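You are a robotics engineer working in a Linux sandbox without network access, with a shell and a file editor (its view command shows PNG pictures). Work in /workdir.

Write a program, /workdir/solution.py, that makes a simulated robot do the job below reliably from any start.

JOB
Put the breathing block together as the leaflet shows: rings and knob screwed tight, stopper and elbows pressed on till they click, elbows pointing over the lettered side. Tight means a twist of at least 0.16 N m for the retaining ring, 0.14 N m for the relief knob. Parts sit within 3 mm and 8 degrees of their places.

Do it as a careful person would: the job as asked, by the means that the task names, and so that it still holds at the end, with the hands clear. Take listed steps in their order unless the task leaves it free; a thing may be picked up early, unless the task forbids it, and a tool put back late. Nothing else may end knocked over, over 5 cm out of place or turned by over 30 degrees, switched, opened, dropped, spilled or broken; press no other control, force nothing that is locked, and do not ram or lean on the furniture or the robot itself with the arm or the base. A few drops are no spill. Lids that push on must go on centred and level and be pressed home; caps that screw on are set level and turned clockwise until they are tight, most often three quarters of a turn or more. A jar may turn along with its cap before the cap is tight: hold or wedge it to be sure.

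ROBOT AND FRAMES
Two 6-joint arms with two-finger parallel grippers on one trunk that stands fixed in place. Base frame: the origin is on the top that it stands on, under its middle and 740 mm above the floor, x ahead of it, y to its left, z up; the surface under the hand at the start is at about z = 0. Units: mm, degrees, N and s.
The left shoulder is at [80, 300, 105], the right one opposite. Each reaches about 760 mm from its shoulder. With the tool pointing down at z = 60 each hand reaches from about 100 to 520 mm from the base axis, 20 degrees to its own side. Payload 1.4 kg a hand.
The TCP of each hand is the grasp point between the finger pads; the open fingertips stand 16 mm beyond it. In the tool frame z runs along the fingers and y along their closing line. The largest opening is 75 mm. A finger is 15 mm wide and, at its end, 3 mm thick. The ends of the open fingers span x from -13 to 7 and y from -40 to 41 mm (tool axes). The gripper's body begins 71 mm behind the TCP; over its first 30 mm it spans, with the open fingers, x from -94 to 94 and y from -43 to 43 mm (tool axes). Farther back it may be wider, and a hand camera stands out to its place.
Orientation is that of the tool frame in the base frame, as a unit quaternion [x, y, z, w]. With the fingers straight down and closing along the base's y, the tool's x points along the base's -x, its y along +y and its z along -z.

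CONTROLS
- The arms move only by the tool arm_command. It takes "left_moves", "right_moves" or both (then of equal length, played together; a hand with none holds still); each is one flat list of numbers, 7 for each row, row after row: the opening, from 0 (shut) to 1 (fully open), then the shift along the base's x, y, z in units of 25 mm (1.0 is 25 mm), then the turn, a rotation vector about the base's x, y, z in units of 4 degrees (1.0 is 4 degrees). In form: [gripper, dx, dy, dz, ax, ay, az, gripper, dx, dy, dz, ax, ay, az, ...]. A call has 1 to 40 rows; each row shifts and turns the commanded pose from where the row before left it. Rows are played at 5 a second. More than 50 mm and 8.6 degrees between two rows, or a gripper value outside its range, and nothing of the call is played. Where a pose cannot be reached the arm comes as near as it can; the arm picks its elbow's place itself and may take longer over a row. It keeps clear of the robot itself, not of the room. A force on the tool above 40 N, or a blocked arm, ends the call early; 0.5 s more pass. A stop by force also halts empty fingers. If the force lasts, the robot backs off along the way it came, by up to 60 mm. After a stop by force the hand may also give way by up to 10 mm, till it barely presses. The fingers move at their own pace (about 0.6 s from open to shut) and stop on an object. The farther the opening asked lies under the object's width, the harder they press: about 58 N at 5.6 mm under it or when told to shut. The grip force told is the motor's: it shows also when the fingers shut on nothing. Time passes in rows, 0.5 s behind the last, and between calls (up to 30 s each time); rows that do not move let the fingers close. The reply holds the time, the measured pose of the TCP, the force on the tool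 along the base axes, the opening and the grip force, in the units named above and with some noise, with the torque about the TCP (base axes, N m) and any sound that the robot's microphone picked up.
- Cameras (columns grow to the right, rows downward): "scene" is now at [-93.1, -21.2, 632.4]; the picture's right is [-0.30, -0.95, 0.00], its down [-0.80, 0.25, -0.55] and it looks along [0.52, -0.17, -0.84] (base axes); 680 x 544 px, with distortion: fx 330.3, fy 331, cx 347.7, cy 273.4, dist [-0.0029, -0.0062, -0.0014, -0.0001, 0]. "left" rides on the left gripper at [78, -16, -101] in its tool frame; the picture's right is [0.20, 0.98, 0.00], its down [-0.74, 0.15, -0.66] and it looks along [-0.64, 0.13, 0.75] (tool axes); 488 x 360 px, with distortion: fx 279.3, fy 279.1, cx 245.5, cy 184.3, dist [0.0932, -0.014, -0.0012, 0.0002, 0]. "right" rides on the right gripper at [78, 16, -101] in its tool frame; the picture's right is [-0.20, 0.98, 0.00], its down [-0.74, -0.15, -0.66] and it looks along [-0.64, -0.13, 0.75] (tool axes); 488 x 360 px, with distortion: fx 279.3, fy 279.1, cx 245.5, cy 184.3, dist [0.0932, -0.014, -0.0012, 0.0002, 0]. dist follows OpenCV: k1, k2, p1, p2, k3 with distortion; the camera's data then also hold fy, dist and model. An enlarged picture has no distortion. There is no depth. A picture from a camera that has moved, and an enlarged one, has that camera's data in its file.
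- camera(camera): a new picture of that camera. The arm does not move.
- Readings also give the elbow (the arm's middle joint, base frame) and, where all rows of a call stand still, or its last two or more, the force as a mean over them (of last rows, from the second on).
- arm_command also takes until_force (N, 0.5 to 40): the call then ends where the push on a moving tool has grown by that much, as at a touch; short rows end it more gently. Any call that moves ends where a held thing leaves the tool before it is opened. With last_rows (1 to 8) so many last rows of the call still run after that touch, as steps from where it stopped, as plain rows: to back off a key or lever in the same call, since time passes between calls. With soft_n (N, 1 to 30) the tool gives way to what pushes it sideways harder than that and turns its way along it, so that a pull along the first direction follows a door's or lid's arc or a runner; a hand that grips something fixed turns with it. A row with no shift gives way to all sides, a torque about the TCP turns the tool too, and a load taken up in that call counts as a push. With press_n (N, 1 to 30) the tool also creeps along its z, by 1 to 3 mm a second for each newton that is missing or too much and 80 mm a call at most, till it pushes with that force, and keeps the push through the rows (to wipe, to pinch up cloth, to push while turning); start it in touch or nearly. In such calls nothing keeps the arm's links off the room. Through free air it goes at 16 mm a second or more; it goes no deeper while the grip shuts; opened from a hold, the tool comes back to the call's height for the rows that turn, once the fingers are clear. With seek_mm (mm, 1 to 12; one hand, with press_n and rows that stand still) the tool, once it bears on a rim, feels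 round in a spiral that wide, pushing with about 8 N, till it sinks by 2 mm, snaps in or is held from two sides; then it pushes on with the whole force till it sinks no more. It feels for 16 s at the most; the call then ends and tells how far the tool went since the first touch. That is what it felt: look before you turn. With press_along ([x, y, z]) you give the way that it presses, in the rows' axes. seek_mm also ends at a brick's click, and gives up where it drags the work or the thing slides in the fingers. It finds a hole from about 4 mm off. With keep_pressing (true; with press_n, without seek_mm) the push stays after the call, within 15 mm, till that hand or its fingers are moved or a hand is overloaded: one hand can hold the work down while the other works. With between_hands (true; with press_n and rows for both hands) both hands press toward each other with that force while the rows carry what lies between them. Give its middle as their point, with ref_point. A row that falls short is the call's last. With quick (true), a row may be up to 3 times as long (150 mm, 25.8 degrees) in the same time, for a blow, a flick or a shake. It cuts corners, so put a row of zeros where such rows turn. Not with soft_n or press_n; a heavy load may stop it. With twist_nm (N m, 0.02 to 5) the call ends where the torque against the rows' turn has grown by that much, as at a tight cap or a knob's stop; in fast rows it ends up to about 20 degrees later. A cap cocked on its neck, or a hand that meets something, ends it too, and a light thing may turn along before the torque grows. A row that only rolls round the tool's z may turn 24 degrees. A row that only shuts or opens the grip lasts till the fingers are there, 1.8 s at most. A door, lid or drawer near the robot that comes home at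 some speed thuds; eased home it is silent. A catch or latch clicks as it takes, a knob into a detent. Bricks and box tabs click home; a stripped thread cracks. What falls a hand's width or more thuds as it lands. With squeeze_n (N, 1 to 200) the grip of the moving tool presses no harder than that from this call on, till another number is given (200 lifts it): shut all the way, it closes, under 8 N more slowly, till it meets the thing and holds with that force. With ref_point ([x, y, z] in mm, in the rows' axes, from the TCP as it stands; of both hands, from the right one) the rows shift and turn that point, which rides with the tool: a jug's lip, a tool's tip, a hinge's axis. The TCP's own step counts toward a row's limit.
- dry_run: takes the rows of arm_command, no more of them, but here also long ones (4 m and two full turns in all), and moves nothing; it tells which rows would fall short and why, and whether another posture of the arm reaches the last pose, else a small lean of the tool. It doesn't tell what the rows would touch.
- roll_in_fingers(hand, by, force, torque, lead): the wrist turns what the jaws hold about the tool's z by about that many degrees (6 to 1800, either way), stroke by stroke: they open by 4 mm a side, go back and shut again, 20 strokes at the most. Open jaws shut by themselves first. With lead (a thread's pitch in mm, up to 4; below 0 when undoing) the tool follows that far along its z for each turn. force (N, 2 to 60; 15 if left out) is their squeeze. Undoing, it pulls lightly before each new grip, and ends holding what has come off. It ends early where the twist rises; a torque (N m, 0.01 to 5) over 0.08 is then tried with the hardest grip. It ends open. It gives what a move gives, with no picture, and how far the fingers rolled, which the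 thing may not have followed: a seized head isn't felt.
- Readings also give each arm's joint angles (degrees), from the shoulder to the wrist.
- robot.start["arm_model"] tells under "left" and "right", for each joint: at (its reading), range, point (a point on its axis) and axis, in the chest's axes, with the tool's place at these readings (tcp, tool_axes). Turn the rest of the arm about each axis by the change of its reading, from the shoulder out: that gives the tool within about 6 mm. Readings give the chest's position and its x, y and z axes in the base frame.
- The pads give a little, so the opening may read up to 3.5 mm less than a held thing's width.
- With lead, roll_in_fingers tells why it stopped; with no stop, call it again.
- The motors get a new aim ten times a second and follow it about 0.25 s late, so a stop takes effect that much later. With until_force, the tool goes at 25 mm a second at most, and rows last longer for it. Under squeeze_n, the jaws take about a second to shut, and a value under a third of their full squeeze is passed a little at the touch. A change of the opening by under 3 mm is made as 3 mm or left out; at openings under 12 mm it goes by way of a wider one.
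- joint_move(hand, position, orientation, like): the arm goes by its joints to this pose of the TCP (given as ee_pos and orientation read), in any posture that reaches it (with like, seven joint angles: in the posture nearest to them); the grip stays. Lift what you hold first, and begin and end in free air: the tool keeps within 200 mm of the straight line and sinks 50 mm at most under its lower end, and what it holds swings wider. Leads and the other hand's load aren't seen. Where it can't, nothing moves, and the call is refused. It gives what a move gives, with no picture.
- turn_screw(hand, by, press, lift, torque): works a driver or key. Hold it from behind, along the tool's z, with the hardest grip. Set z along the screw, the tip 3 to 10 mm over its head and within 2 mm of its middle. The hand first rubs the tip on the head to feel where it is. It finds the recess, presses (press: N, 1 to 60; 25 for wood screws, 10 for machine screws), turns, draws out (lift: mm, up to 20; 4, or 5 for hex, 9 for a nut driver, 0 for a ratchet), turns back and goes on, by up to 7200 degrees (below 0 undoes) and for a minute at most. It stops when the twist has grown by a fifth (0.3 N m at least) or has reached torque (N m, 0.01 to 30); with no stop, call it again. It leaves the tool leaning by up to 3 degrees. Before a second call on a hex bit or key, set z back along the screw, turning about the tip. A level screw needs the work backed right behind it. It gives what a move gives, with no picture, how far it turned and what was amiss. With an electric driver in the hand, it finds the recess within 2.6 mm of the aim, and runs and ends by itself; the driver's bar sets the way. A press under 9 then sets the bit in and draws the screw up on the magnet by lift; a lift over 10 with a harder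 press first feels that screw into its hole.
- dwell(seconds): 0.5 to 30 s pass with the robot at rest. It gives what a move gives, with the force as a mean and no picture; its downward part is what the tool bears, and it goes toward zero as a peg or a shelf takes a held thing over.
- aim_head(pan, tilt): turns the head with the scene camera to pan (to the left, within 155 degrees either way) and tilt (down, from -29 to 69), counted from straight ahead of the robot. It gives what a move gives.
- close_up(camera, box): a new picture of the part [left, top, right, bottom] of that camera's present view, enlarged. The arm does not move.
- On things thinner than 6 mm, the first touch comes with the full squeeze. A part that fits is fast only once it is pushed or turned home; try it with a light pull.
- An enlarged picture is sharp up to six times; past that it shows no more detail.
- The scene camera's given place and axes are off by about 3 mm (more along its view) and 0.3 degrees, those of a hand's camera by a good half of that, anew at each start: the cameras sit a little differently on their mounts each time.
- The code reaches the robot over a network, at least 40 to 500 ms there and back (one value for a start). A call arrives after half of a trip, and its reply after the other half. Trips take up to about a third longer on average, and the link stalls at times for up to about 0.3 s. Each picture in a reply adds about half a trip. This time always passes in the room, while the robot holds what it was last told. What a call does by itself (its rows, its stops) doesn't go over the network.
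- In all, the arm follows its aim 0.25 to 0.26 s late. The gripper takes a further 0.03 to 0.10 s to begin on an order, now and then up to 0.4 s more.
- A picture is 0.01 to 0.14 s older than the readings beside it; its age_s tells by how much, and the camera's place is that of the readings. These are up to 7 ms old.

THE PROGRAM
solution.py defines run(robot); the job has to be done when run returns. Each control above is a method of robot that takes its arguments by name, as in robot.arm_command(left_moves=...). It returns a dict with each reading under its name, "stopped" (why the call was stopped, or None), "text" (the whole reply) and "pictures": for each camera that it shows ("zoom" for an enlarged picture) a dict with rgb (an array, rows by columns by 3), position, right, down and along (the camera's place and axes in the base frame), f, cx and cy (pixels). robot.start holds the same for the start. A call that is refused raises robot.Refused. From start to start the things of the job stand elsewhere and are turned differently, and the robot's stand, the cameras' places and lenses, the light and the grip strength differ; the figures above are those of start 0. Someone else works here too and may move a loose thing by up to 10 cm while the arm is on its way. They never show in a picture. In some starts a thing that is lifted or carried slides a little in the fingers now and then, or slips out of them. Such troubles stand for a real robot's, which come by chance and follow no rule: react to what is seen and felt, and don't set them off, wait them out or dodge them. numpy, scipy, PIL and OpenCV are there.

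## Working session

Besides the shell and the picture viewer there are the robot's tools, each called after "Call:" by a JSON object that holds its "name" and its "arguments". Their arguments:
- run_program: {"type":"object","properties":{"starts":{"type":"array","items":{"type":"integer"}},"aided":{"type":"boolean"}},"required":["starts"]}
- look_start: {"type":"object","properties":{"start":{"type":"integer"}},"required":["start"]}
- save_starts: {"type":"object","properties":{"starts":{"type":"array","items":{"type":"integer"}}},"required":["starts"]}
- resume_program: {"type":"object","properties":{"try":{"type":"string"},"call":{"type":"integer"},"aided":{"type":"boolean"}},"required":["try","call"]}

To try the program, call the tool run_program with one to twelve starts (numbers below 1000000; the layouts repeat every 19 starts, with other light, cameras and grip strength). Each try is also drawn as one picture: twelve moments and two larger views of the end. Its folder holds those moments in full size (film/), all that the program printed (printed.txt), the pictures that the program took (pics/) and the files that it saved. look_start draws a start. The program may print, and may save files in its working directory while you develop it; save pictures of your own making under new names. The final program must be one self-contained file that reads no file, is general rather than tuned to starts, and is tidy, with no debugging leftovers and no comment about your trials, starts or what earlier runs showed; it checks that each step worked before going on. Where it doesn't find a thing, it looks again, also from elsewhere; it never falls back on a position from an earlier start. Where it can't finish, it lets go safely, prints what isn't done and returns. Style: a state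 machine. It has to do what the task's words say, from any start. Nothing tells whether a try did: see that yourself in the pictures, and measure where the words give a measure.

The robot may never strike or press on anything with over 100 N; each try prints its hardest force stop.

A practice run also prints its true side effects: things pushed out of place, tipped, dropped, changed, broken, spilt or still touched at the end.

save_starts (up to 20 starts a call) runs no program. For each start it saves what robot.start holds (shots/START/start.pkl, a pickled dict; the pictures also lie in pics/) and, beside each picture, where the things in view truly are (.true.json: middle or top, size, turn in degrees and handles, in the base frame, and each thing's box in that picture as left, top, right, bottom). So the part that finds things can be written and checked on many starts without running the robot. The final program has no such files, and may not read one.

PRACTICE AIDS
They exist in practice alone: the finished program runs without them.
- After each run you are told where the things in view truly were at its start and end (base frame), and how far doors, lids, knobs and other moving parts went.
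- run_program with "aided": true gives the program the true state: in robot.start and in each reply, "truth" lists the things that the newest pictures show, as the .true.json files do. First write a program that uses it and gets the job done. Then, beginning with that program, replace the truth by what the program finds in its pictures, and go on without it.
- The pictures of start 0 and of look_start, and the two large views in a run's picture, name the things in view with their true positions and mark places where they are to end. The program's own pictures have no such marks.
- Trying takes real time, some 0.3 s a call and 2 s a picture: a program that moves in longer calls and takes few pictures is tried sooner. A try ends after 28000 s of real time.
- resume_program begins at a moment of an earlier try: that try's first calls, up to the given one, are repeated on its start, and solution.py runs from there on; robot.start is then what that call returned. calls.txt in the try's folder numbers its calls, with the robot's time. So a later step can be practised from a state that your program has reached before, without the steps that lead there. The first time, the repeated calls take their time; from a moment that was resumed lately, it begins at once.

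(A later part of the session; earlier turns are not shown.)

Call:
{"name": "run_program", "arguments": {"starts": [9,2]}}

```text
start 9: the program ran to its end; ended at 1187 s after 529 calls; force stops 0; side effects: none; picture: runs/017_start9/film.png
truly, at the start (base frame, mm): breathing block middle [306.0, -48.0, 31.0], turned -168.0 degrees; valve seat middle [234.0, 135.0, 29.0], turned -88.0 degrees; valve disc middle [231.0, 215.0, 14.0], turned -88.0 degrees; valve dome middle [310.0, 137.0, 27.0], turned -88.0 degrees; flow sensor middle [228.0, 297.0, 22.0], turned -88.0 degrees; valve seat middle [248.0, -261.0, 29.0], turned -86.0 degrees; valve disc middle [270.0, -365.0, 14.0], turned 164.0 degrees; flow sensor middle [430.0, -400.0, 22.0], turned 42.0 degrees; relief poppet middle [413.0, 178.0, 24.0], turned 108.0 degrees; relief spring middle [402.0, 235.0, 23.0], turned -99.0 degrees; retaining ring middle [309.0, 222.0, 16.0], turned -88.0 degrees; hose elbow middle [386.0, 300.0, 27.0], turned -35.0 degrees; retaining ring middle [332.0, -340.0, 16.0], turned -86.0 degrees; hose elbow middle [370.0, -439.0, 27.0], turned -29.0 degrees; relief knob middle [402.0, -258.0, 24.0], turned -86.0 degrees; port stopper middle [242.0, -183.0, 11.0], turned 74.0 degrees
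truly, at the end (base frame, mm): breathing block middle [306.0, -48.0, 31.0], turned -168.0 degrees; valve seat middle [392.0, -60.0, 61.0], turned -115.0 degrees; valve disc middle [312.0, -78.0, 72.0], turned -155.0 degrees; valve dome middle [392.0, -61.0, 69.0], turned -132.0 degrees; flow sensor middle [228.0, 297.0, 22.0], turned -88.0 degrees; valve seat middle [312.0, -78.0, 61.0], turned -21.0 degrees; valve disc middle [392.0, -60.0, 72.0], turned -170.0 degrees; valve dome middle [313.0, -77.0, 69.0], turned -120.0 degrees; flow sensor middle [430.0, -400.0, 22.0], turned 42.0 degrees; relief poppet middle [79.0, -33.0, 16.0], turned -75.0 degrees; relief spring middle [402.0, 235.0, 23.0], turned -99.0 degrees; retaining ring middle [312.0, -78.0, 55.0], turned -83.0 degrees; hose elbow middle [386.0, 300.0, 27.0], turned -35.0 degrees; retaining ring middle [392.0, -61.0, 55.0], turned 25.0 degrees; hose elbow middle [370.0, -439.0, 27.0], turned -29.0 degrees; relief knob middle [402.0, -258.0, 24.0], turned -86.0 degrees
CARRY: stopped in row 4 (left hand): the held thing left the tool; the commanded pose is now the measured one
GRASP: the fingers are 0 mm apart, which does not fit the relief poppet
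GRASP: the fingers are 0 mm apart, which does not fit the relief poppet
GRASP: the fingers are 0 mm apart, which does not fit the relief poppet
APPROACH: the relief poppet is not where it was
APPROACH: the relief poppet is not where it was
APPROACH: the relief poppet is not where it was
APPROACH: the relief poppet is not where it was
APPROACH: the relief poppet is not where it was
APPROACH: the relief poppet is not where it was
Not done: the relief poppet on the relief port.
Not done: the relief spring on the relief port.
Not done: the relief knob on the relief port.
Not done: the flow sensor on the INSP port.
Not done: the flow sensor on the EXP port.
Not done: the hose elbow on the INSP port.
Not done: the hose elbow on the EXP port.
Not done: the port stopper on the oxygen port.

start 2: the program ran to its end; ended at 1688 s after 1042 calls; force stops 0; side effects: none; picture: runs/017_start2/film.png
truly, at the start (base frame, mm): breathing block middle [352.0, -95.0, 31.0], turned 139.0 degrees; valve seat middle [285.0, 139.0, 29.0], turned 172.0 degrees; valve disc middle [420.0, 327.0, 14.0], turned -82.0 degrees; valve dome middle [403.0, 105.0, 27.0], turned -50.0 degrees; flow sensor middle [294.0, 194.0, 22.0], turned -33.0 degrees; valve seat middle [291.0, -328.0, 29.0], turned -84.0 degrees; valve dome middle [357.0, -312.0, 27.0], turned 95.0 degrees; relief poppet middle [435.0, 268.0, 24.0], turned -108.0 degrees; relief spring middle [347.0, 95.0, 23.0], turned -65.0 degrees; retaining ring middle [358.0, 205.0, 16.0], turned 39.0 degrees; hose elbow middle [313.0, 307.0, 27.0], turned -7.0 degrees; retaining ring middle [377.0, -405.0, 16.0], turned -84.0 degrees; hose elbow middle [458.0, -477.0, 27.0], turned 175.0 degrees; relief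 knob middle [445.0, -346.0, 24.0], turned 155.0 degrees; port stopper middle [455.0, -402.0, 19.0], turned -84.0 degrees; block valve tray middle [341.0, 209.0, 7.0], turned -86.0 degrees
truly, at the end (base frame, mm): breathing block middle [352.0, -96.0, 31.0], turned 139.0 degrees; valve seat middle [393.0, -172.0, 61.0], turned 131.0 degrees; valve disc middle [331.0, -118.0, 72.0], turned 128.0 degrees; valve dome middle [332.0, -118.0, 69.0], turned -92.0 degrees; flow sensor middle [380.0, -64.0, 54.0], turned -54.0 degrees; valve seat middle [331.0, -118.0, 61.0], turned -55.0 degrees; valve disc middle [392.0, -173.0, 72.0], turned -118.0 degrees; valve dome middle [393.0, -173.0, 69.0], turned 133.0 degrees; flow sensor middle [440.0, -118.0, 54.0], turned 178.0 degrees; retaining ring middle [332.0, -118.0, 55.0], turned 49.0 degrees; hose elbow middle [448.0, -110.0, 59.0], turned 142.0 degrees; retaining ring middle [393.0, -173.0, 55.0], turned 21.0 degrees; hose elbow middle [386.0, -56.0, 59.0], turned 139.0 degrees; relief knob middle [270.0, -64.0, 66.0], turned -106.0 degrees; port stopper middle [455.0, -402.0, 19.0], turned -84.0 degrees
Lifting to try again: the flow sensor stands 4 mm high.
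CHECK: the block is not where it was
CHECK: the block is not where it was
CHECK: the block is not where it was
CHECK: the block is not where it was
CHECK: the block is not where it was
CHECK: the block is not where it was
Lifting to try again: the hose elbow stands 13 mm high.
CHECK: the block is not where it was
CHECK: the block is not where it was
CHECK: the block is not where it was
CHECK: the block is not where it was
Not done: the hose elbow on the INSP port.
Not done: the port stopper on the oxygen port.
```

```bash
cd /workdir && wc -l runs/017_*/notes.txt && head -150 runs/017_start9/notes.txt | cut -c1-200
```

```text
 1130 runs/017_start2/notes.txt
  566 runs/017_start9/notes.txt
 1696 total
SURVEY call 0 t 0.00 real 0
  block [301.2 -47.1] -168.24 2 True views 3 weak [] lack []
CALIBRATE call 7 t 14.90 real 29
  cal left [0.0] 
  cal left [0.1 0.0 0.1] 
  cal left [0.2 0.1 0.1 0.3 0.7 0.5] [-0.3 0.2 -0.4 0.8 -0.7 -3.5 0.0 -0.0 -0.1 -0.0 -3.8 3.1 -2.4 0.1 -0.4 -0.0 0.4 0.0 0.1 -0.0 -0.0 -0.1]
  cal left [0.1 0.2 0.1 0.3 0.7 0.5] [-0.4 0.1 -0.3 0.7 -0.7 -3.6 0.1 -0.0 -0.2 -0.0 -3.6 3.1 -2.2 0.1 -0.4 -0.0 0.3 -0.0 0.1 -0.0 -0.0 -0.1]
SURVEY call 20 t 56.40 real 53
    miss [-0.8 3.8 2.1] z 189.36 F [-0.6 -0.5 0.5] w 75.10  
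  block [301.0 -47.1] -168.28 2 True views 3 weak [] lack []
CALIBRATE call 25 t 70.20 real 65
    miss [1.3 3.6 -1.4] z 109.78 F [-1.4 -2.5 -1.1] w 75.10  
  cal right [0.0] 
  cal right [0.2 0.3 0.2] 
  cal right [0.2 0.2 0.4 0.3 0.3 0.5] [0.2 -0.2 0.5 2.4 1.3 -0.9 -0.1 0.3 0.8 -0.0 7.9 1.1 0.0 -0.9 -0.1 0.0 -0.5 -0.2 -0.8 -0.0 -0.2 -0.0]
  cal right [0.3 0.2 0.3 0.3 0.3 0.5] [0.3 -0.2 0.6 2.4 1.3 -0.8 -0.0 0.3 0.8 -0.0 8.3 1.0 0.0 -0.9 -0.1 0.0 -0.5 -0.1 -0.8 0.0 -0.2 -0.0]
SURVEY call 39 t 103.40 real 89
    miss [0.0 3.9 0.9] z 191.99 F [3.1 2.1 -3.6] w 75.10  
  block [301.1 -47.1] -168.28 2 True views 3 weak [] lack []
CHOOSE call 43 t 113.70 real 98
  PLAN valve seat right cost 0.61 at [243.4 -259.2 28.2] turn 340 tilt 10 EXP valve 
APPROACH call 43 t 113.70 real 99
  part 1.19 [-0.2 -3.5 0.4 -0.7 -0.4 0.0] #1
  part 1.19 [-0.5 -0.3 0.3 0.0 0.0 0.0] #2
GRASP call 47 t 126.10 real 107
    miss [0.5 -0.1 0.8] z 47.11 F [0.5 0.6 1.4] w 44.00  
    miss [0.9 0.4 1.5] z 30.52 F [-0.2 -0.3 1.5] w 44.00  
    miss [1.5 0.1 1.3] z 27.39 F [-0.2 0.6 0.7] w 44.00  
    miss [1.4 -0.3 0.8] z 26.83 F [1.3 0.6 0.3] w 30.20  
    miss [-0.3 -1.0 0.5] z 71.96 F [-0.3 0.9 -1.3] w 30.20  
  held 1.09 1.09 1.09 1.10 [0.2 -0.5 -0.4 0.4 -0.1 -0.0] w 30.20 #3
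CARRY call 53 t 136.40 real 118
  block 0.48 [-0.5 0.1 -0.3 0.1 -0.1 0.1] foot [-1.0 -2.5 70.8] #4
  held 0.97 0.52 0.97 0.97 [0.0 -0.0 -0.0 0.0 0.1 -0.0] w 30.20 #5
ALIGN call 56 t 141.90 real 125
    [0.3 -1.1 61.5] F [-1.5 -1.3 -1.0] M -0.06 spin 230 w 30.20  
  held 0.99 0.99 0.99 0.54 [0.0 0.0 -0.0 0.0 0.0 0.0] w 30.20 #6
  block 0.49 [0.9 -0.9 0.1 0.0 -0.1 -0.2] foot [1.0 -2.2 61.5] #7
    [0.7 -1.0 57.4] F [2.0 2.7 0.4] M 0.03 spin 230 w 30.20  
  held 0.98 0.49 0.98 0.98 [0.1 0.0 -0.0 -0.1 0.1 0.0] w 30.20 #8
  block 0.51 [-1.3 1.2 0.2 0.0 -0.0 0.3] foot [-0.2 0.5 57.2] #9
INSERT call 62 t 148.30 real 133
    [-0.4 -0.3 52.7] F [-1.3 -2.3 -1.0] M 0.02 spin 230 w 30.20  
    [-0.2 0.3 47.5] F [0.9 0.3 1.1] M -0.02 spin 230 w 30.20  
    [-0.1 0.3 42.2] F [0.1 1.4 0.1] M -0.02 spin 230 w 30.20  
RELEASE call 65 t 155.70 real 140
CHECK call 67 t 159.40 real 142
  block 0.50 [1.2 -0.1 0.4 0.1 -0.1 -0.1] foot  #10
>> The valve seat is on the EXP valve port.
  check valve seat 0.99 [-0.2 0.6 0.3 0.0 0.2 0.0] #11
SURVEY call 69 t 159.40 real 144
    miss [-0.2 7.8 1.9] z 192.91 F [0.2 0.4 1.9] w 40.20  
  block [301.1 -46.9] -168.23 2 True views 3 weak [] lack []
CHOOSE call 73 t 169.20 real 153
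  PLAN valve seat right cost 1.10 at [230.3 135.7 28.4] turn 60 tilt 15 INSP valve 
APPROACH call 73 t 169.20 real 153
  part 1.11 [-0.8 0.5 0.6 0.0 0.0 -0.0] #12
  part 1.10 [0.4 -0.0 1.3 0.2 -0.1 -0.0] #13
GRASP call 78 t 185.00 real 164
    miss [0.8 0.6 0.3] z 47.23 F [0.4 1.8 0.9] w 44.30  
    miss [0.4 0.0 -0.7] z 29.01 F [-0.1 0.9 0.7] w 44.30  
    miss [0.1 0.4 -0.9] z 25.91 F [-0.5 2.0 0.5] w 44.30  
    miss [1.3 1.2 -0.4] z 26.36 F [0.9 3.4 5.4] w 29.70  
    miss [-0.1 -1.1 -1.9] z 69.09 F [-1.1 -1.4 -1.2] w 29.70  
  held 1.04 1.04 1.04 1.04 [0.6 -0.2 0.6 -0.5 -0.0 -0.0] w 29.70 #14
CARRY call 84 t 195.00 real 174
    miss [0.8 3.3 2.5] z 88.84 F [-1.3 -1.2 0.6] w 29.70  
  block 0.51 [-1.1 0.3 -0.1 -0.1 -0.2 0.1] foot [-2.8 -2.8 71.6] #15
  held 0.99 0.99 0.99 0.99 [2.2 -0.0 3.1 0.2 1.9 0.0] w 29.70 #16
ALIGN call 87 t 200.30 real 182
    [1.5 -1.0 61.6] F [1.8 3.3 0.9] M -0.07 spin 140 w 29.70  
  held 0.96 0.96 0.96 0.38 [0.0 -0.0 0.0 0.1 0.1 0.0] w 29.70 #17
  block 0.48 [0.8 -0.1 1.3 0.2 0.0 0.1] foot [2.2 -1.3 60.3] #18
    [0.1 0.6 58.1] F [2.6 1.3 -0.4] M -0.04 spin 140 w 29.70  
  held 0.96 0.96 0.97 0.96 [0.0 0.0 -0.1 -0.0 0.0 0.0] w 29.70 #19
  block 0.49 [0.2 -1.7 -0.5 -0.0 -0.0 -0.2] foot [0.0 -1.1 58.6] #20
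INSERT call 93 t 206.00 real 190
    [-0.8 0.9 53.7] F [1.4 1.6 1.1] M -0.05 spin 140 w 29.70  
    [-0.9 0.7 47.3] F [0.1 0.7 0.1] M -0.02 spin 140 w 29.70  
    [-0.6 0.6 40.3] F [-1.0 -0.8 0.2] M 0.03 spin 140 w 29.70  
RELEASE call 96 t 213.40 real 198
CHECK call 98 t 217.20 real 200
  block 0.47 [1.0 0.9 0.2 0.1 -0.1 -0.1] foot  #21
>> The valve seat is on the INSP valve port.
  check valve seat 1.01 [0.4 -0.4 0.5 -0.2 0.1 -0.0] #22
SURVEY call 100 t 217.20 real 202
  block [301.1 -47.1] -168.34 2 True views 3 weak [] lack []
CHOOSE call 104 t 227.30 real 210
  PLAN valve disc right cost 0.85 at [264.2 -362.0 13.8] turn 0 tilt 10 INSP valve 
APPROACH call 104 t 227.30 real 211
    miss [4.0 0.3 0.2] z 42.76 F [-0.8 -0.5 2.2] w 37.80  
  part 0.87 [0.1 -3.4 1.7 -0.6 -0.4 0.0] #23
  part 0.82 [-0.9 -0.9 0.2 -0.0 0.0 -0.0] #24
GRASP call 108 t 239.70 real 219
    miss [-0.7 0.1 -0.0] z 18.57 F [-0.6 -0.1 1.5] w 24.60  
    miss [-0.5 -0.3 -0.3] z 17.14 F [-0.4 0.0 0.9] w 24.60  
    miss [-0.7 -0.8 0.3] z 14.68 F [-0.3 0.8 1.1] w 24.60  
    miss [-0.1 -0.8 0.1] z 14.52 F [0.1 1.4 1.8] w 11.10  
    miss [-0.4 -0.5 0.9] z 43.44 F [0.0 0.7 -1.3] w 11.10  
  held 0.65 0.65 0.65 0.65 [-0.9 -0.3 -0.2 0.1 -0.0 -0.0] w 11.10 #25
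CARRY call 114 t 249.10 real 229
  block 0.48 [1.1 -1.3 -0.2 0.1 -0.1 -0.2] foot [-0.3 -1.5 95.9] #26
  held 0.66 0.66 0.66 0.66 [0.0 -0.0 -0.0 0.0 -0.0 0.0] w 11.10 #27
ALIGN call 117 t 254.70 real 238
    [0.1 1.0 86.1] F [2.3 1.0 0.5] M 0.00 spin 200 w 11.10  
  held 0.82 0.82 0.82 0.82 [0.0 0.0 -0.0 -0.1 0.1 -0.0] w 11.10 #28
  block 0.49 [-0.5 0.6 0.6 0.1 -0.1 0.2] foot [-0.3 1.7 85.6] #29
    [-0.2 0.3 82.7] F [3.0 1.9 0.6] M 0.00 spin 200 w 11.10  
  held 0.76 0.76 0.76 0.76 [-0.0 -0.0 0.0 -0.0 0.1 0.0] w 11.10 #30
  block 0.48 [-0.6 1.1 0.7 0.1 -0.1 0.1] foot [-0.6 1.4 81.9] #31
INSERT call 123 t 260.50 real 246
    [-0.1 -0.5 77.7] F [4.4 2.7 0.9] M 0.04 spin 200 w 11.10  
    [0.7 0.2 72.2] F [3.8 2.0 0.7] M 0.00 spin 200 w 11.10  
    [0.6 0.3 67.2] F [2.8 1.4 0.9] M 0.01 spin 200 w 11.10  
RELEASE call 126 t 267.80 real 254
CHECK call 128 t 271.30 real 257
  block 0.48 [0.0 0.1 -0.8 -0.1 -0.1 0.1] foot  #32
>> The valve disc is on the INSP valve port.
  check valve disc 0.84 [0.1 0.6 -0.0 0.0 0.1 -0.0] #33
SURVEY call 130 t 271.30 real 258
    miss [-2.4 3.2 1.1] z 192.18 F [4.0 2.6 -2.4] w 21.10  
  block [301.1 -47.0] -168.25 2 True views 3 weak [] lack []
CHOOSE call 134 t 281.10 real 267
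  PLAN valve disc left cost 1.38 at [227.4 215.7 13.9] turn 10 tilt 15 EXP valve 
APPROACH call 134 t 281.10 real 267
    miss [-3.7 2.1 -1.7] z 40.41 F [-0.1 -0.1 1.4] w 38.10  
  part 0.95 [-2.0 0.4 -1.0 -0.1 0.2 -0.0] #34
  part 0.76 [-0.5 0.1 0.6 0.1 0.1 0.0] #35
GRASP call 138 t 293.80 real 275
    miss [0.6 -0.0 -0.1] z 15.53 F [0.7 0.1 1.5] w 25.10  
    miss [0.9 -0.1 -1.2] z 13.19 F [0.2 0.1 1.4] w 25.10  
    miss [0.8 0.1 -0.2] z 11.24 F [-0.1 0.6 3.3] w 25.10  
    miss [1.7 -0.4 0.2] z 11.67 F [-2.7 1.6 6.3] w 11.30  
    miss [1.1 -0.2 0.2] z 42.37 F [0.5 1.1 -1.5] w 11.30  
  held 1.02 1.02 1.02 1.03 [-0.5 0.6 0.8 -0.2 0.4 -0.0] w 11.30 #36
CARRY call 144 t 303.00 real 286
    miss [-3.2 -3.3 1.4] z 100.33 F [-1.7 1.7 -0.3] w 11.30  
  block 0.52 [-0.4 -0.7 -0.0 -0.0 -0.0 -0.1] foot [3.3 2.1 95.5] #37
  held 0.78 0.78 0.78 0.78 [-0.1 0.0 0.2 0.2 0.0 0.0] w 11.30 #38
ALIGN call 147 t 309.40 real 296
    [3.0 -0.5 83.9] F [3.3 -3.6 1.5] M 0.01 spin 100 w 11.30  
  held 0.93 0.93 0.93 0.93 [0.1 -0.0 -0.2 -0.1 -0.3 0.0] w 11.30 #39
  block 0.55 [0.8 0.7 0.9 -0.0 -0.0 0.1] foot [3.9 -0.1 83.1] #40
    [0.5 -0.5 82.9] F [-1.6 2.6 -1.1] M 0.02 spin 100 w 11.30  
  held 0.89 0.89 0.89 0.89 [-0.0 0.0 -0.0 -0.0 -0.1 -0.0] w 11.30 #41
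  block 0.54 [0.3 -0.3 -0.2 -0.1 -0.0 -0.1] foot [0.8 -0.8 83.1] #42
INSERT call 153 t 315.20 real 304
    [-0.7 0.3 75.9] F [2.8 -4.3 1.7] M 0.04 spin 100 w 11.30  
    [-1.5 -0.6 70.7] F [2.2 -4.0 0.9] M 0.08 spin 100 w 11.30  
    [-2.1 -0.0 67.1] F [1.9 -3.0 1.2] M 0.09 spin 100 w 11.30  
```

View /workdir/runs/017_start2/film.png

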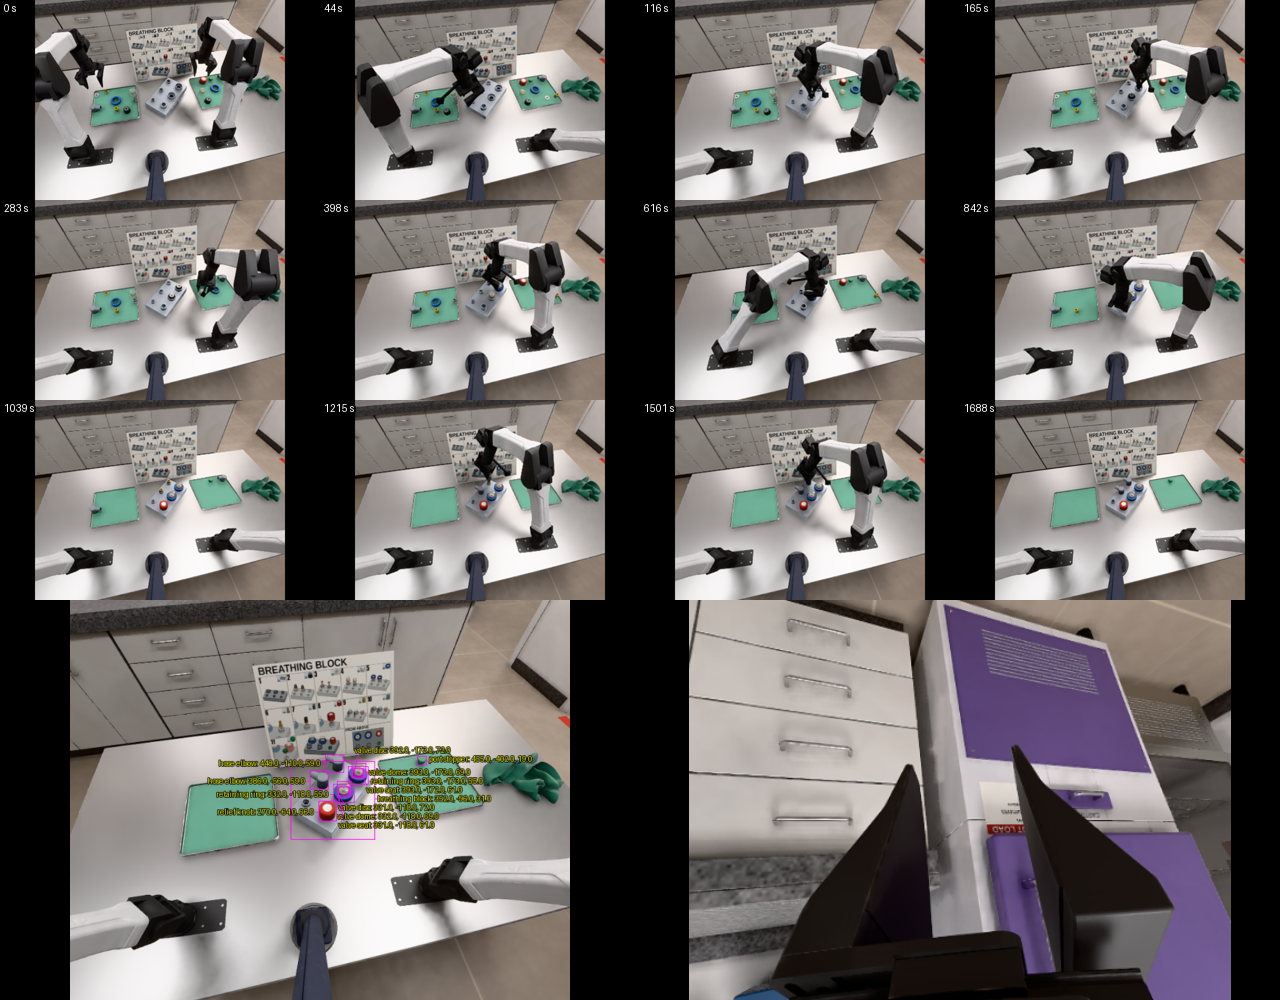

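```bash
cd /workdir && grep -n "SCREW\|>>" runs/017_start9/notes.txt | head -20; awk '/^SCREW/{c++} c==1' runs/017_start9/notes.txt | head -42 | cut -c1-150
```

```text
49:>> The valve seat is on the EXP valve port.
84:>> The valve seat is on the INSP valve port.
118:>> The valve disc is on the INSP valve port.
155:>> The valve disc is on the EXP valve port.
189:>> The valve dome is on the EXP valve port.
224:>> The valve dome is on the INSP valve port.
257:SCREW call 249 t 499.50 real 517
293:>> The retaining ring reads 0.35 N m after 1088 degrees.
298:>> The retaining ring is on the INSP valve port.
332:SCREW call 316 t 674.30 real 863
378:>> The retaining ring reads 0.89 N m after 1089 degrees.
383:>> The retaining ring is on the EXP valve port.
402:>> CARRY: stopped in row 4 (left hand): the held thing left the tool; the commanded pose is now the measured one
432:>> The relief poppet is set down for a new grip.
448:>> GRASP: the fingers are 0 mm apart, which does not fit the relief poppet
467:>> GRASP: the fingers are 0 mm apart, which does not fit the relief poppet
486:>> GRASP: the fingers are 0 mm apart, which does not fit the relief poppet
498:>> APPROACH: the relief poppet is not where it was
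509:>> APPROACH: the relief poppet is not where it was
520:>> APPROACH: the relief poppet is not where it was
SCREW call 249 t 499.50 real 517
    [-0.2 -1.0 53.3] F [2.2 2.9 3.0] M 0.00 spin 280 w 54.80  
    [-1.4 0.5 52.3] F [-1.4 0.0 2.6] M 0.08 spin 280 w 54.80  
    [-1.1 1.2 51.8] F [1.7 0.0 6.5] M 0.11 spin 209 w 54.80  
    [0.9 0.4 51.1] F [-0.2 1.3 4.5] M 0.01 spin 139 w 54.50  
    [3.0 1.5 48.9] F [3.5 1.4 0.7] M 0.04 spin 89 w 65.60  
    [2.8 1.3 50.5] F [3.5 2.2 0.8] M 0.00 spin 89 w 65.60  
    [0.5 -0.7 50.8] F [3.2 0.6 1.2] M -0.07 spin 280 w 53.70  
    [-0.6 0.5 49.9] F [-4.2 -4.8 -0.4] M 0.09 spin 280 w 53.70  
    [-0.2 1.2 49.7] F [1.6 1.8 3.4] M 0.06 spin 209 w 53.70  
    [0.2 0.8 49.2] F [-1.0 -0.1 0.7] M 0.06 spin 139 w 53.70  
    [0.3 1.1 49.1] F [1.0 1.2 0.1] M 0.06 spin 89 w 65.60  
    [1.1 1.1 50.4] F [2.6 1.9 1.3] M -0.06 spin 89 w 65.60  
    [0.1 0.8 50.1] F [-2.3 -2.3 -0.4] M -0.03 spin 280 w 55.10  
    [0.4 1.1 49.6] F [3.6 1.5 5.0] M 0.09 spin 280 w 55.10  
    [0.6 0.8 49.4] F [2.5 0.2 3.9] M 0.06 spin 209 w 54.80  
    [0.8 -1.0 48.9] F [2.2 1.5 3.4] M 0.08 spin 139 w 54.80  
    [0.7 -0.1 48.7] F [-0.9 -0.4 0.2] M -0.01 spin 89 w 65.90  
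    [1.2 1.0 48.9] F [3.2 1.9 0.2] M -0.01 spin 89 w 65.90  
    [-0.2 0.8 48.6] F [-0.2 -0.6 0.5] M -0.05 spin 280 w 55.10  
    [0.4 1.6 47.5] F [-1.6 -2.0 0.2] M 0.05 spin 280 w 55.10  
    [0.7 0.7 47.7] F [0.3 0.3 0.3] M 0.08 spin 209 w 55.10  
    [0.5 -0.5 47.2] F [2.7 2.8 0.7] M 0.05 spin 139 w 55.10  
    [0.1 0.6 47.3] F [2.4 2.2 0.2] M -0.01 spin 89 w 65.10  
    [0.0 -0.7 48.4] F [3.1 3.0 -0.2] M -0.05 spin 89 w 65.10  
    [0.1 -0.8 48.7] F [3.0 2.4 -0.3] M 0.02 spin 280 w 53.70  
    [-0.7 1.3 47.4] F [-4.0 -0.7 -0.4] M 0.05 spin 280 w 53.70  
    [-0.3 1.6 47.3] F [1.8 3.5 4.3] M 0.05 spin 209 w 53.70  
    [0.3 0.4 46.7] F [1.6 0.5 4.7] M 0.06 spin 139 w 53.70  
    [-0.1 0.4 46.4] F [-2.5 -1.8 -0.5] M 0.07 spin 89 w 65.60  
    [0.6 1.0 46.7] F [2.5 3.1 0.1] M -0.04 spin 89 w 65.60  
    [0.4 -0.1 46.8] F [-3.9 -4.1 -0.5] M -0.03 spin 280 w 54.80  
    [-0.6 1.6 46.1] F [1.1 0.2 0.6] M 0.07 spin 280 w 54.80  
    [0.3 1.0 45.8] F [-3.7 -0.8 -0.8] M -0.05 spin 209 w 54.80 stopped in row 10 (right hand): the torque grew by the amount asked; the commanded pose
    [0.3 1.3 45.5] F [2.1 3.4 4.9] M 0.07 spin 156 w 54.80  
    [0.2 1.5 45.2] F [2.5 1.8 6.9] M 0.35 spin 149 w 54.80  
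>> The retaining ring reads 0.35 N m after 1088 degrees.
    [0.7 0.6 45.1] F [-5.1 -2.8 -0.5] M -0.31 spin 142 w 54.80  
RELEASE call 285 t 616.80 real 789
CHECK call 287 t 620.80 real 794
  block 0.50 [1.2 -0.4 -0.8 -0.2 -0.0 0.0] foot  #76
>> The retaining ring is on the INSP valve port.
```

```bash
cd /workdir && awk '/PLAN relief poppet/{c++} c>=1' runs/017_start9/notes.txt | head -52 | cut -c1-170; grep -n "check" runs/017_start2/notes.txt | cut -c1-120;  grep "^SURVEY" runs/017_start2/notes.txt | tail -1
```

```text
  PLAN relief poppet left cost 1.14 at [409.1 178.7 23.8] turn 350 tilt 15 relief 
APPROACH call 371 t 826.10 real 1187
  part 1.06 [0.5 2.2 -1.0 0.1 -0.1 0.0] #89
  part 1.03 [-1.0 -0.1 -0.1 -0.0 0.2 -0.0] #90
GRASP call 375 t 838.50 real 1194
    miss [-1.1 0.8 -0.9] z 33.89 F [0.4 0.0 1.9] w 24.80  
    miss [-1.8 0.7 -1.2] z 29.42 F [-0.1 0.3 0.7] w 24.80  
    miss [-1.3 0.3 -1.7] z 25.99 F [0.6 0.6 2.3] w 24.80  
    miss [-0.2 0.3 -2.5] z 25.18 F [-3.1 1.8 0.7] w 11.10  
    miss [-1.7 0.3 -3.2] z 58.68 F [-0.8 0.6 -2.4] w 11.10  
  held 1.16 1.16 1.16 1.16 [-2.3 0.7 -0.4 0.1 -0.2 -0.0] w 11.10 #91
CARRY call 381 t 848.00 real 1203
    miss [-0.1 -0.4 -0.0] z 159.16 F [2.8 -0.1 1.4] w 0.00 stopped in row 4 (left hand): the held thing left the tool; the commanded pose is now the measured one 
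>> CARRY: stopped in row 4 (left hand): the held thing left the tool; the commanded pose is now the measured one
RECOVER call 382 t 850.70 real 1205
SURVEY call 383 t 852.20 real 1206
  block [301.4 -47.1] -168.23 2 True views 3 weak [('relief poppet', 0.79, 99, None)] lack []
CHOOSE call 387 t 859.50 real 1215
  PLAN relief poppet left cost 19.24 at [356.3 162.6 16.4] turn 180 tilt 45 None [140.0 40.0 0.0]
APPROACH call 387 t 859.50 real 1215
  part 0.81 [2.0 0.9 -1.0 -0.2 -0.5 0.4] #92
  part 0.80 [-1.1 -1.1 -0.1 0.1 0.1 -0.2] #93
GRASP call 391 t 873.30 real 1224
    miss [0.7 0.3 1.4] z 29.18 F [0.8 0.3 1.4] w 25.10  
    miss [0.6 0.4 1.8] z 17.56 F [-0.2 0.4 1.7] w 25.10  
    miss [0.4 0.6 1.0] z 13.76 F [-0.7 -0.4 1.1] w 25.10  
    miss [0.1 -0.2 0.4] z 13.20 F [-0.9 0.9 1.0] w 11.10  
    miss [2.7 -0.6 2.6] z 57.60 F [-1.0 0.2 -2.9] w 11.10  
  held 0.75 0.85 0.85 0.29 [-0.1 0.8 -0.2 -0.6 0.3 -0.0] w 11.10 #94
SET_DOWN call 397 t 883.40 real 1232
    miss [-100.8 -35.3 143.4] z 206.81 F [0.4 1.3 -1.1] w 11.10  
  held 1.31 1.33 1.32 0.43 [0.1 0.1 0.0 -0.3 0.1 -0.0] w 11.10 #95
    miss [-101.3 -35.4 178.6] z 207.02 F [0.0 -0.5 1.7] w 11.10  
    miss [-97.7 -34.3 184.1] z 210.65 F [-0.9 -1.7 1.3] w 11.10  
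    miss [-96.5 -34.5 183.9] z 208.93 F [-0.4 -1.8 1.3] w 11.10  
    miss [-96.1 -35.2 184.0] z 207.54 F [-1.2 -1.8 2.8] w 11.10  
    miss [-96.5 -35.8 183.9] z 206.00 F [-0.9 -2.0 2.3] w 11.10  
    miss [-96.1 -35.6 183.7] z 204.27 F [-0.3 -1.3 1.1] w 11.10  
    miss [-95.5 -35.8 183.5] z 202.51 F [-1.2 -0.7 1.2] w 11.10  
    miss [-95.8 -36.1 184.3] z 201.81 F [-0.8 -2.3 2.4] w 11.10  
    miss [-96.2 -36.0 184.8] z 200.87 F [-1.3 -1.7 2.0] w 11.10  
    miss [-96.0 -36.4 184.6] z 200.64 F [0.0 1.7 -1.7] w 21.10  thud
    miss [-96.7 -39.0 186.6] z 250.32 F [0.3 1.5 -2.5] w 21.10  
>> The relief poppet is set down for a new grip.
SURVEY call 410 t 907.30 real 1254
    miss [-87.2 -33.0 188.5] z 386.46 F [2.1 -1.2 -2.2] w 21.10  
  block [301.3 -47.1] -168.22 2 True views 12 weak [] lack []
CHOOSE call 424 t 921.90 real 1276
  PLAN relief poppet right cost 0.53 at [75.2 -31.2 16.0] turn 90 tilt 5 relief 
APPROACH call 424 t 921.90 real 1276
    miss [-2.0 5.8 2.6] z 57.89 F [-0.1 0.4 2.5] w 38.90  
  part 1.12 [-2.8 1.3 -0.9 0.1 0.5 -0.0] #96
47:  check valve seat 0.91 [0.5 0.5 0.5 -0.1 0.3 0.0] #11
80:  check valve seat 0.91 [-0.1 0.9 0.4 0.0 0.3 0.0] #22
114:  check valve disc 0.81 [-0.2 0.3 0.8 -0.4 0.0 0.0] #33
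147:  check valve disc 0.73 [0.1 -0.5 -0.2 0.1 -0.0 -0.0] #44
182:  check valve dome 0.78 [0.8 0.1 0.3 0.0 -0.3 0.0] #55
218:  check valve dome 1.31 [0.2 -0.7 -0.6 -0.2 -0.3 0.0] #66
292:  check retaining ring 0.71 [-0.1 0.1 1.4 -0.0 0.1 0.0] #77
387:  check retaining ring 0.81 [0.6 -0.5 1.6 -0.2 0.0 0.0] #88
422:  check relief poppet 1.24 [0.7 -0.7 -0.3 0.2 0.2 -0.0] #99
457:  check relief spring 1.25 [0.9 -1.1 0.0 -0.1 -0.5 0.0] #110
527:  check relief knob 1.04 [0.1 -0.5 0.5 0.5 -0.0 -0.0] #121
561:  check flow sensor 1.18 [0.0 0.1 0.7 -0.2 0.6 0.0] #132
608:  check flow sensor 0.95 [-0.1 0.3 -0.3 0.6 -0.6 -0.0] #148
650:  check hose elbow 1.03 [0.7 0.8 0.0 0.3 -0.5 -0.0] #159
SURVEY call 1041 t 1678.80 real 2484
```

```bash
cd /workdir && ls runs/017_start9 && sed -n '398,400p' runs/017_start9/calls.txt | cut -c1-300; awk '/PLAN relief poppet right/{c++} c==1' runs/017_start9/notes.txt | head -14 | cut -c1-170; awk '/PLAN hose elbow/{c++} c>=1' runs/017_start2/notes.txt | head -88 | cut -c1-140 | grep -v "miss\|held"
```

```text
bench.pkl
calls.txt
film
film.png
notes.txt
ov
pics
printed.txt
solution.py
398 890.4 s arm_command
399 890.8 s close_up
400 892.2 s arm_command
  PLAN relief poppet right cost 0.53 at [75.2 -31.2 16.0] turn 90 tilt 5 relief 
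APPROACH call 424 t 921.90 real 1276
    miss [-2.0 5.8 2.6] z 57.89 F [-0.1 0.4 2.5] w 38.90  
  part 1.12 [-2.8 1.3 -0.9 0.1 0.5 -0.0] #96
    miss [0.5 4.8 22.0] z 57.62 F [-0.1 -1.2 0.4] w 24.80  
  part 1.15 [0.3 0.3 0.2 0.1 -0.0 0.0] #97
GRASP call 429 t 943.30 real 1286
    miss [-0.2 3.2 19.2] z 48.03 F [-0.5 0.8 0.8] w 24.80  
    miss [-0.2 3.3 23.4] z 48.04 F [-0.2 1.0 1.0] w 24.80  
    miss [-0.2 3.3 26.4] z 48.04 F [0.6 0.8 0.0] w 24.80  
    miss [-0.2 3.8 24.7] z 46.36 F [0.0 -2.2 -0.7] w 0.00  
>> GRASP: the fingers are 0 mm apart, which does not fit the relief poppet
RECOVER call 433 t 950.80 real 1290
    miss [-0.0 3.8 24.8] z 46.38 F [0.7 0.8 -0.8] w 21.10  
  PLAN hose elbow right cost 6.34 at [459.2 -485.1 26.9] turn -90 tilt 5 EXP 
APPROACH call 586 t 1039.30 real 1591
  part 0.97 [-1.1 -1.6 1.0 -0.7 0.1 0.6] #149
  part 0.88 [0.8 -0.6 0.8 -0.1 -0.2 0.4] #150
GRASP call 591 t 1051.80 real 1599
CARRY call 597 t 1059.70 real 1606
  block 0.45 [-0.2 0.6 0.2 0.1 0.0 0.0] foot [0.7 0.2 79.9] #152
ALIGN call 600 t 1064.70 real 1613
    [0.7 -1.4 72.6] F [-0.3 0.7 -0.1] M 0.01 spin 0 w 33.50  
  block 0.45 [1.0 0.2 1.4 0.0 -0.0 0.1] foot [1.3 -0.6 71.2] #155
    [1.2 -0.6 70.0] F [1.1 0.7 0.5] M 0.03 spin 0 w 33.50  
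  block 0.44 [-0.6 -0.5 -0.8 0.1 -0.0 -0.0] foot [1.1 -1.4 70.8] #157
INSERT call 606 t 1068.20 real 1618
    [1.0 -0.1 66.0] F [-2.0 -1.4 -1.6] M 0.02 spin 0 w 33.50  
    [1.1 -0.2 60.0] F [-0.4 0.6 0.4] M -0.04 spin 0 w 33.50  
    [0.8 -1.1 54.2] F [0.0 0.4 -0.3] M -0.01 spin 0 w 33.50  
    [1.0 -0.1 46.6] F [0.4 0.8 -0.2] M -0.01 spin 0 w 33.50  
PRESS call 610 t 1075.40 real 1626
    [0.6 -0.8 47.2] F [-3.0 -3.1 -1.3] M 0.02 spin 0 w 32.90  
    [0.4 -0.2 44.8] F [1.2 1.8 1.0] M -0.03 spin 0 w 32.90  
    [0.2 0.1 41.5] F [0.7 1.6 0.1] M -0.04 spin 0 w 32.90  
    [0.6 -0.0 40.4] F [3.3 2.0 8.7] M 0.00 spin 0 w 32.90  
    [0.4 0.3 39.8] F [2.3 1.3 13.5] M 0.02 spin 0 w 32.90  
    [0.3 0.2 38.1] F [2.0 1.1 16.6] M -0.01 spin 0 w 32.90  snap
    [0.0 0.0 40.5] F [-5.6 -3.2 -8.5] M 0.08 spin 0 w 32.90  
RELEASE call 617 t 1082.70 real 1649
CHECK call 619 t 1086.00 real 1652
  block 0.43 [-0.0 -0.7 -0.5 0.1 0.1 -0.0] foot  #158
>> The hose elbow is on the EXP port.
  check hose elbow 1.03 [0.7 0.8 0.0 0.3 -0.5 -0.0] #159
SURVEY call 621 t 1086.00 real 1653
  block [355.3 -91.8] 138.97 2 True views 3 weak [] lack []
CHOOSE call 625 t 1095.00 real 1660
  PLAN hose elbow left cost 6.85 at [319.2 323.4 28.1] turn 75 tilt 5 None [140.0 20.0 0.0]
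APPROACH call 625 t 1095.00 real 1661
  part 0.85 [-4.3 -1.1 0.1 0.4 0.1 -0.9] #160
  part 0.90 [-0.6 0.1 0.1 0.1 0.1 -0.1] #161
GRASP call 629 t 1104.20 real 1668
SET_DOWN call 635 t 1112.00 real 1676
>> The hose elbow is set down for a new grip.
SURVEY call 645 t 1130.00 real 1699
  block [355.3 -91.8] 138.97 2 True views 4 weak [] lack []
CHOOSE call 651 t 1140.40 real 1708
  PLAN hose elbow right cost 1.07 at [138.6 19.9 19.1] turn -90 tilt 15 INSP 
APPROACH call 651 t 1140.40 real 1708
  part 1.28 [1.2 1.6 -0.1 0.2 0.2 0.3] #164
  part 1.23 [0.3 0.2 0.3 0.1 0.0 -0.0] #165
GRASP call 656 t 1153.20 real 1717
CARRY call 662 t 1161.60 real 1724
  block 0.44 [-0.9 0.9 0.2 0.0 0.0 -0.0] foot [-1.5 3.3 82.4] #167
ALIGN call 665 t 1166.60 real 1731
    [-1.7 0.5 74.2] F [-0.3 0.4 0.8] M 0.00 spin 0 w 33.50  
  block 0.42 [0.3 -0.9 0.1 0.0 0.0 0.0] foot [-0.9 0.0 74.2] #170
    [-0.8 0.3 71.5] F [0.6 0.7 1.4] M -0.05 spin 0 w 33.50  
```

```bash
cd /workdir && for r in 9 2; do grep -B5 -A1 "N m after" runs/017_start$r/notes.txt | cut -c1-110; done; grep -B12 -A14 "Lifting to try again: the flow" runs/017_start2/notes.txt | cut -c1-120;  awk '/PLAN hose elbow right/{c++} c==2' runs/017_start2/notes.txt | sed -n '20,48p' | cut -c1-150
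```

```text
    [0.4 -0.1 46.8] F [-3.9 -4.1 -0.5] M -0.03 spin 280 w 54.80  
    [-0.6 1.6 46.1] F [1.1 0.2 0.6] M 0.07 spin 280 w 54.80  
    [0.3 1.0 45.8] F [-3.7 -0.8 -0.8] M -0.05 spin 209 w 54.80 stopped in row 10 (right hand): the torque grew
    [0.3 1.3 45.5] F [2.1 3.4 4.9] M 0.07 spin 156 w 54.80  
    [0.2 1.5 45.2] F [2.5 1.8 6.9] M 0.35 spin 149 w 54.80  
>> The retaining ring reads 0.35 N m after 1088 degrees.
    [0.7 0.6 45.1] F [-5.1 -2.8 -0.5] M -0.31 spin 142 w 54.80  
--
    [-0.1 -0.0 44.1] F [2.6 -6.4 3.6] M -0.01 spin 170 w 54.00  
    [0.0 0.2 43.8] F [-1.9 4.1 -0.6] M -0.23 spin 170 w 54.00 stopped in row 6 (left hand): the torque grew by
    [1.0 0.4 43.8] F [-2.6 5.4 -1.0] M 0.10 spin 142 w 54.00  
    [0.9 0.5 43.6] F [-1.3 5.2 -0.2] M 0.10 spin 135 w 54.00  
    [1.5 0.6 43.9] F [4.4 -2.9 4.2] M 0.89 spin 128 w 54.00  
>> The retaining ring reads 0.89 N m after 1089 degrees.
    [0.6 0.4 43.4] F [-1.0 6.3 0.1] M -0.20 spin 121 w 54.00  
    [-0.8 0.9 45.6] F [3.0 2.8 3.2] M -0.24 spin 330 w 55.20 stopped in row 4 (right hand): the torque grew by
    [-0.7 0.7 44.9] F [-3.1 -2.1 2.2] M 0.26 spin 314 w 55.20  
    [-0.9 1.0 45.0] F [-0.3 -1.8 3.2] M 0.04 spin 307 w 55.20  
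    [-1.2 1.3 44.9] F [-3.6 -2.3 0.5] M 0.19 spin 300 w 55.20  
    [-1.6 1.8 45.1] F [-3.9 -0.6 0.1] M 0.90 spin 293 w 55.30  
>> The retaining ring reads 0.90 N m after 1093 degrees.
    [-0.2 1.1 45.0] F [1.7 0.7 2.3] M -0.32 spin 286 w 55.20  
--
    [0.2 -0.9 47.4] F [1.0 -3.0 5.3] M -0.06 spin 230 w 54.70  
    [0.1 1.3 46.3] F [-2.3 4.8 0.1] M 0.06 spin 230 w 54.70  
    [-0.1 1.7 47.0] F [4.4 -4.0 5.5] M -0.29 spin 160 w 54.70 stopped in row 7 (left hand): the torque grew by
    [-0.6 0.5 46.2] F [-2.6 4.4 0.1] M 0.33 spin 139 w 54.70  
    [-0.2 0.4 45.8] F [-2.7 1.9 1.5] M 0.41 spin 132 w 54.60  
>> The retaining ring reads 0.41 N m after 1094 degrees.
    [-0.4 -0.1 46.8] F [2.7 -4.0 5.1] M -0.31 spin 125 w 54.30  
--
    [0.3 -0.7 50.3] F [0.5 1.7 -0.4] M -0.05 spin -170 w 53.50  
    [0.2 0.6 50.2] F [0.8 1.1 1.5] M 0.00 spin 40 w 43.10  
    [-0.3 0.6 49.2] F [0.7 -0.8 1.8] M 0.10 spin 40 w 43.00  
    [0.6 1.6 48.8] F [0.3 -2.0 2.4] M -0.29 spin -30 w 43.10 stopped in row 12 (right hand): the torque grew b
    [-1.5 1.5 48.7] F [-1.5 0.7 1.9] M 0.51 spin -95 w 43.00  
>> The relief knob reads 0.51 N m after 1192 degrees.
    [-0.6 1.4 48.8] F [-0.5 1.4 4.3] M -0.30 spin -102 w 43.00  
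  held 0.91 0.92 0.91 0.23 [0.0 -0.0 0.1 -0.1 0.2 0.0] w 16.90 #137
ALIGN call 558 t 1007.20 real 1537
    [0.1 1.9 57.6] F [4.0 2.0 0.9] M 0.00 spin 290 w 16.90  
  held 0.98 0.98 0.98 0.98 [0.2 0.1 -0.2 -0.2 0.1 0.0] w 16.90 #138
  block 0.40 [-0.3 1.2 0.7 -0.1 -0.0 0.2] foot [-0.7 2.8 57.0] #139
    [0.6 0.2 56.1] F [2.9 1.1 0.3] M -0.01 spin 290 w 16.90  
  held 0.96 0.96 0.96 0.95 [0.1 -0.1 -0.1 0.1 0.1 -0.0] w 16.90 #140
  block 0.40 [-0.1 0.3 0.1 -0.2 -0.1 0.1] foot [0.4 0.4 56.1] #141
INSERT call 564 t 1011.20 real 1543
    [0.3 0.4 51.1] F [2.9 1.0 1.1] M 0.01 spin 290 w 16.90  
    [1.1 0.6 46.1] F [-0.6 -0.7 0.4] M 0.01 spin 290 w 16.90  
    [1.1 0.8 43.5] F [3.5 1.1 7.6] M -0.01 spin 290 w 16.90  
>> Lifting to try again: the flow sensor stands 4 mm high.
    [0.4 -0.2 67.6] F [-1.4 -0.3 -1.2] M -0.02 spin 290 w 16.90  
  held 0.88 0.88 0.88 0.28 [-0.2 -0.0 0.2 -0.1 -0.2 0.0] w 16.90 #142
ALIGN call 569 t 1019.30 real 1560
    [0.4 0.2 63.7] F [-0.9 0.1 0.7] M 0.05 spin 290 w 16.90  
  held 0.98 0.97 0.97 0.15 [-0.0 -0.1 0.0 0.1 0.0 -0.0] w 16.90 #143
  block 0.38 [-0.2 -0.3 -0.8 -0.1 -0.1 -0.2] foot [0.4 -0.2 64.5] #144
    [0.3 -0.2 58.6] F [-0.7 -0.9 1.3] M -0.01 spin 290 w 16.90  
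  held 0.94 0.94 0.94 0.41 [0.1 -0.0 -0.1 0.1 0.1 0.0] w 16.90 #145
  block 0.39 [-0.1 -0.1 -0.2 -0.1 -0.0 -0.0] foot [0.3 -0.2 58.9] #146
INSERT call 575 t 1022.00 real 1565
    [0.6 0.0 50.6] F [-0.3 -0.5 0.8] M 0.01 spin 290 w 16.90  
    [0.4 -0.1 45.8] F [-1.8 -1.7 -0.2] M 0.02 spin 290 w 16.90  
    [0.7 0.1 43.6] F [1.4 0.8 12.0] M 0.01 spin 290 w 16.90  
RELEASE call 578 t 1027.80 real 1575
  held 1.02 1.02 1.02 1.02 [-0.0 0.0 0.0 -0.0 -0.0 0.0] w 33.50 #171
  block 0.44 [0.2 0.3 -0.4 -0.1 0.1 0.2] foot [-0.8 0.7 71.8] #172
INSERT call 671 t 1169.70 real 1736
    [-0.7 -1.1 64.1] F [-0.6 -0.1 1.0] M -0.06 spin 0 w 33.50  
    [-1.2 -2.3 58.1] F [-0.6 -0.2 0.7] M -0.02 spin 0 w 33.50  
    [-0.5 -0.4 50.5] F [0.9 -0.7 1.5] M -0.04 spin 0 w 33.50  
    [-0.2 0.1 43.1] F [1.3 0.5 0.7] M -0.01 spin 0 w 33.50  
PRESS call 675 t 1176.60 real 1747
    [-0.0 -0.2 42.8] F [-4.2 -2.1 -1.0] M 0.00 spin 0 w 32.90  
    [0.0 -0.3 41.6] F [0.9 -0.6 4.1] M -0.01 spin 0 w 32.90  
    [0.2 -0.2 41.0] F [0.7 -0.4 11.1] M 0.02 spin 0 w 32.90  
    [0.2 -0.1 40.1] F [-1.2 -1.1 14.4] M -0.03 spin 0 w 32.90  
    [0.4 0.5 38.8] F [-0.8 -0.7 18.0] M -0.01 spin 0 w 32.90  snap
    [-0.1 0.4 40.8] F [-6.1 -2.2 -1.1] M -0.05 spin 0 w 32.90  
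RELEASE call 681 t 1182.70 real 1769
CHECK call 683 t 1186.00 real 1772
  block 0.00 [0.0 0.0 0.0 0.0 0.0 0.0] foot  #173
>> CHECK: the block is not where it was
RECOVER call 684 t 1186.00 real 1773
SURVEY call 684 t 1186.00 real 1773
  block [355.0 -91.9] 138.74 2 True views 3 weak [('flow sensor', 0.7, 0, 'INSP')] lack []
CHOOSE call 689 t 1195.60 real 1782
```

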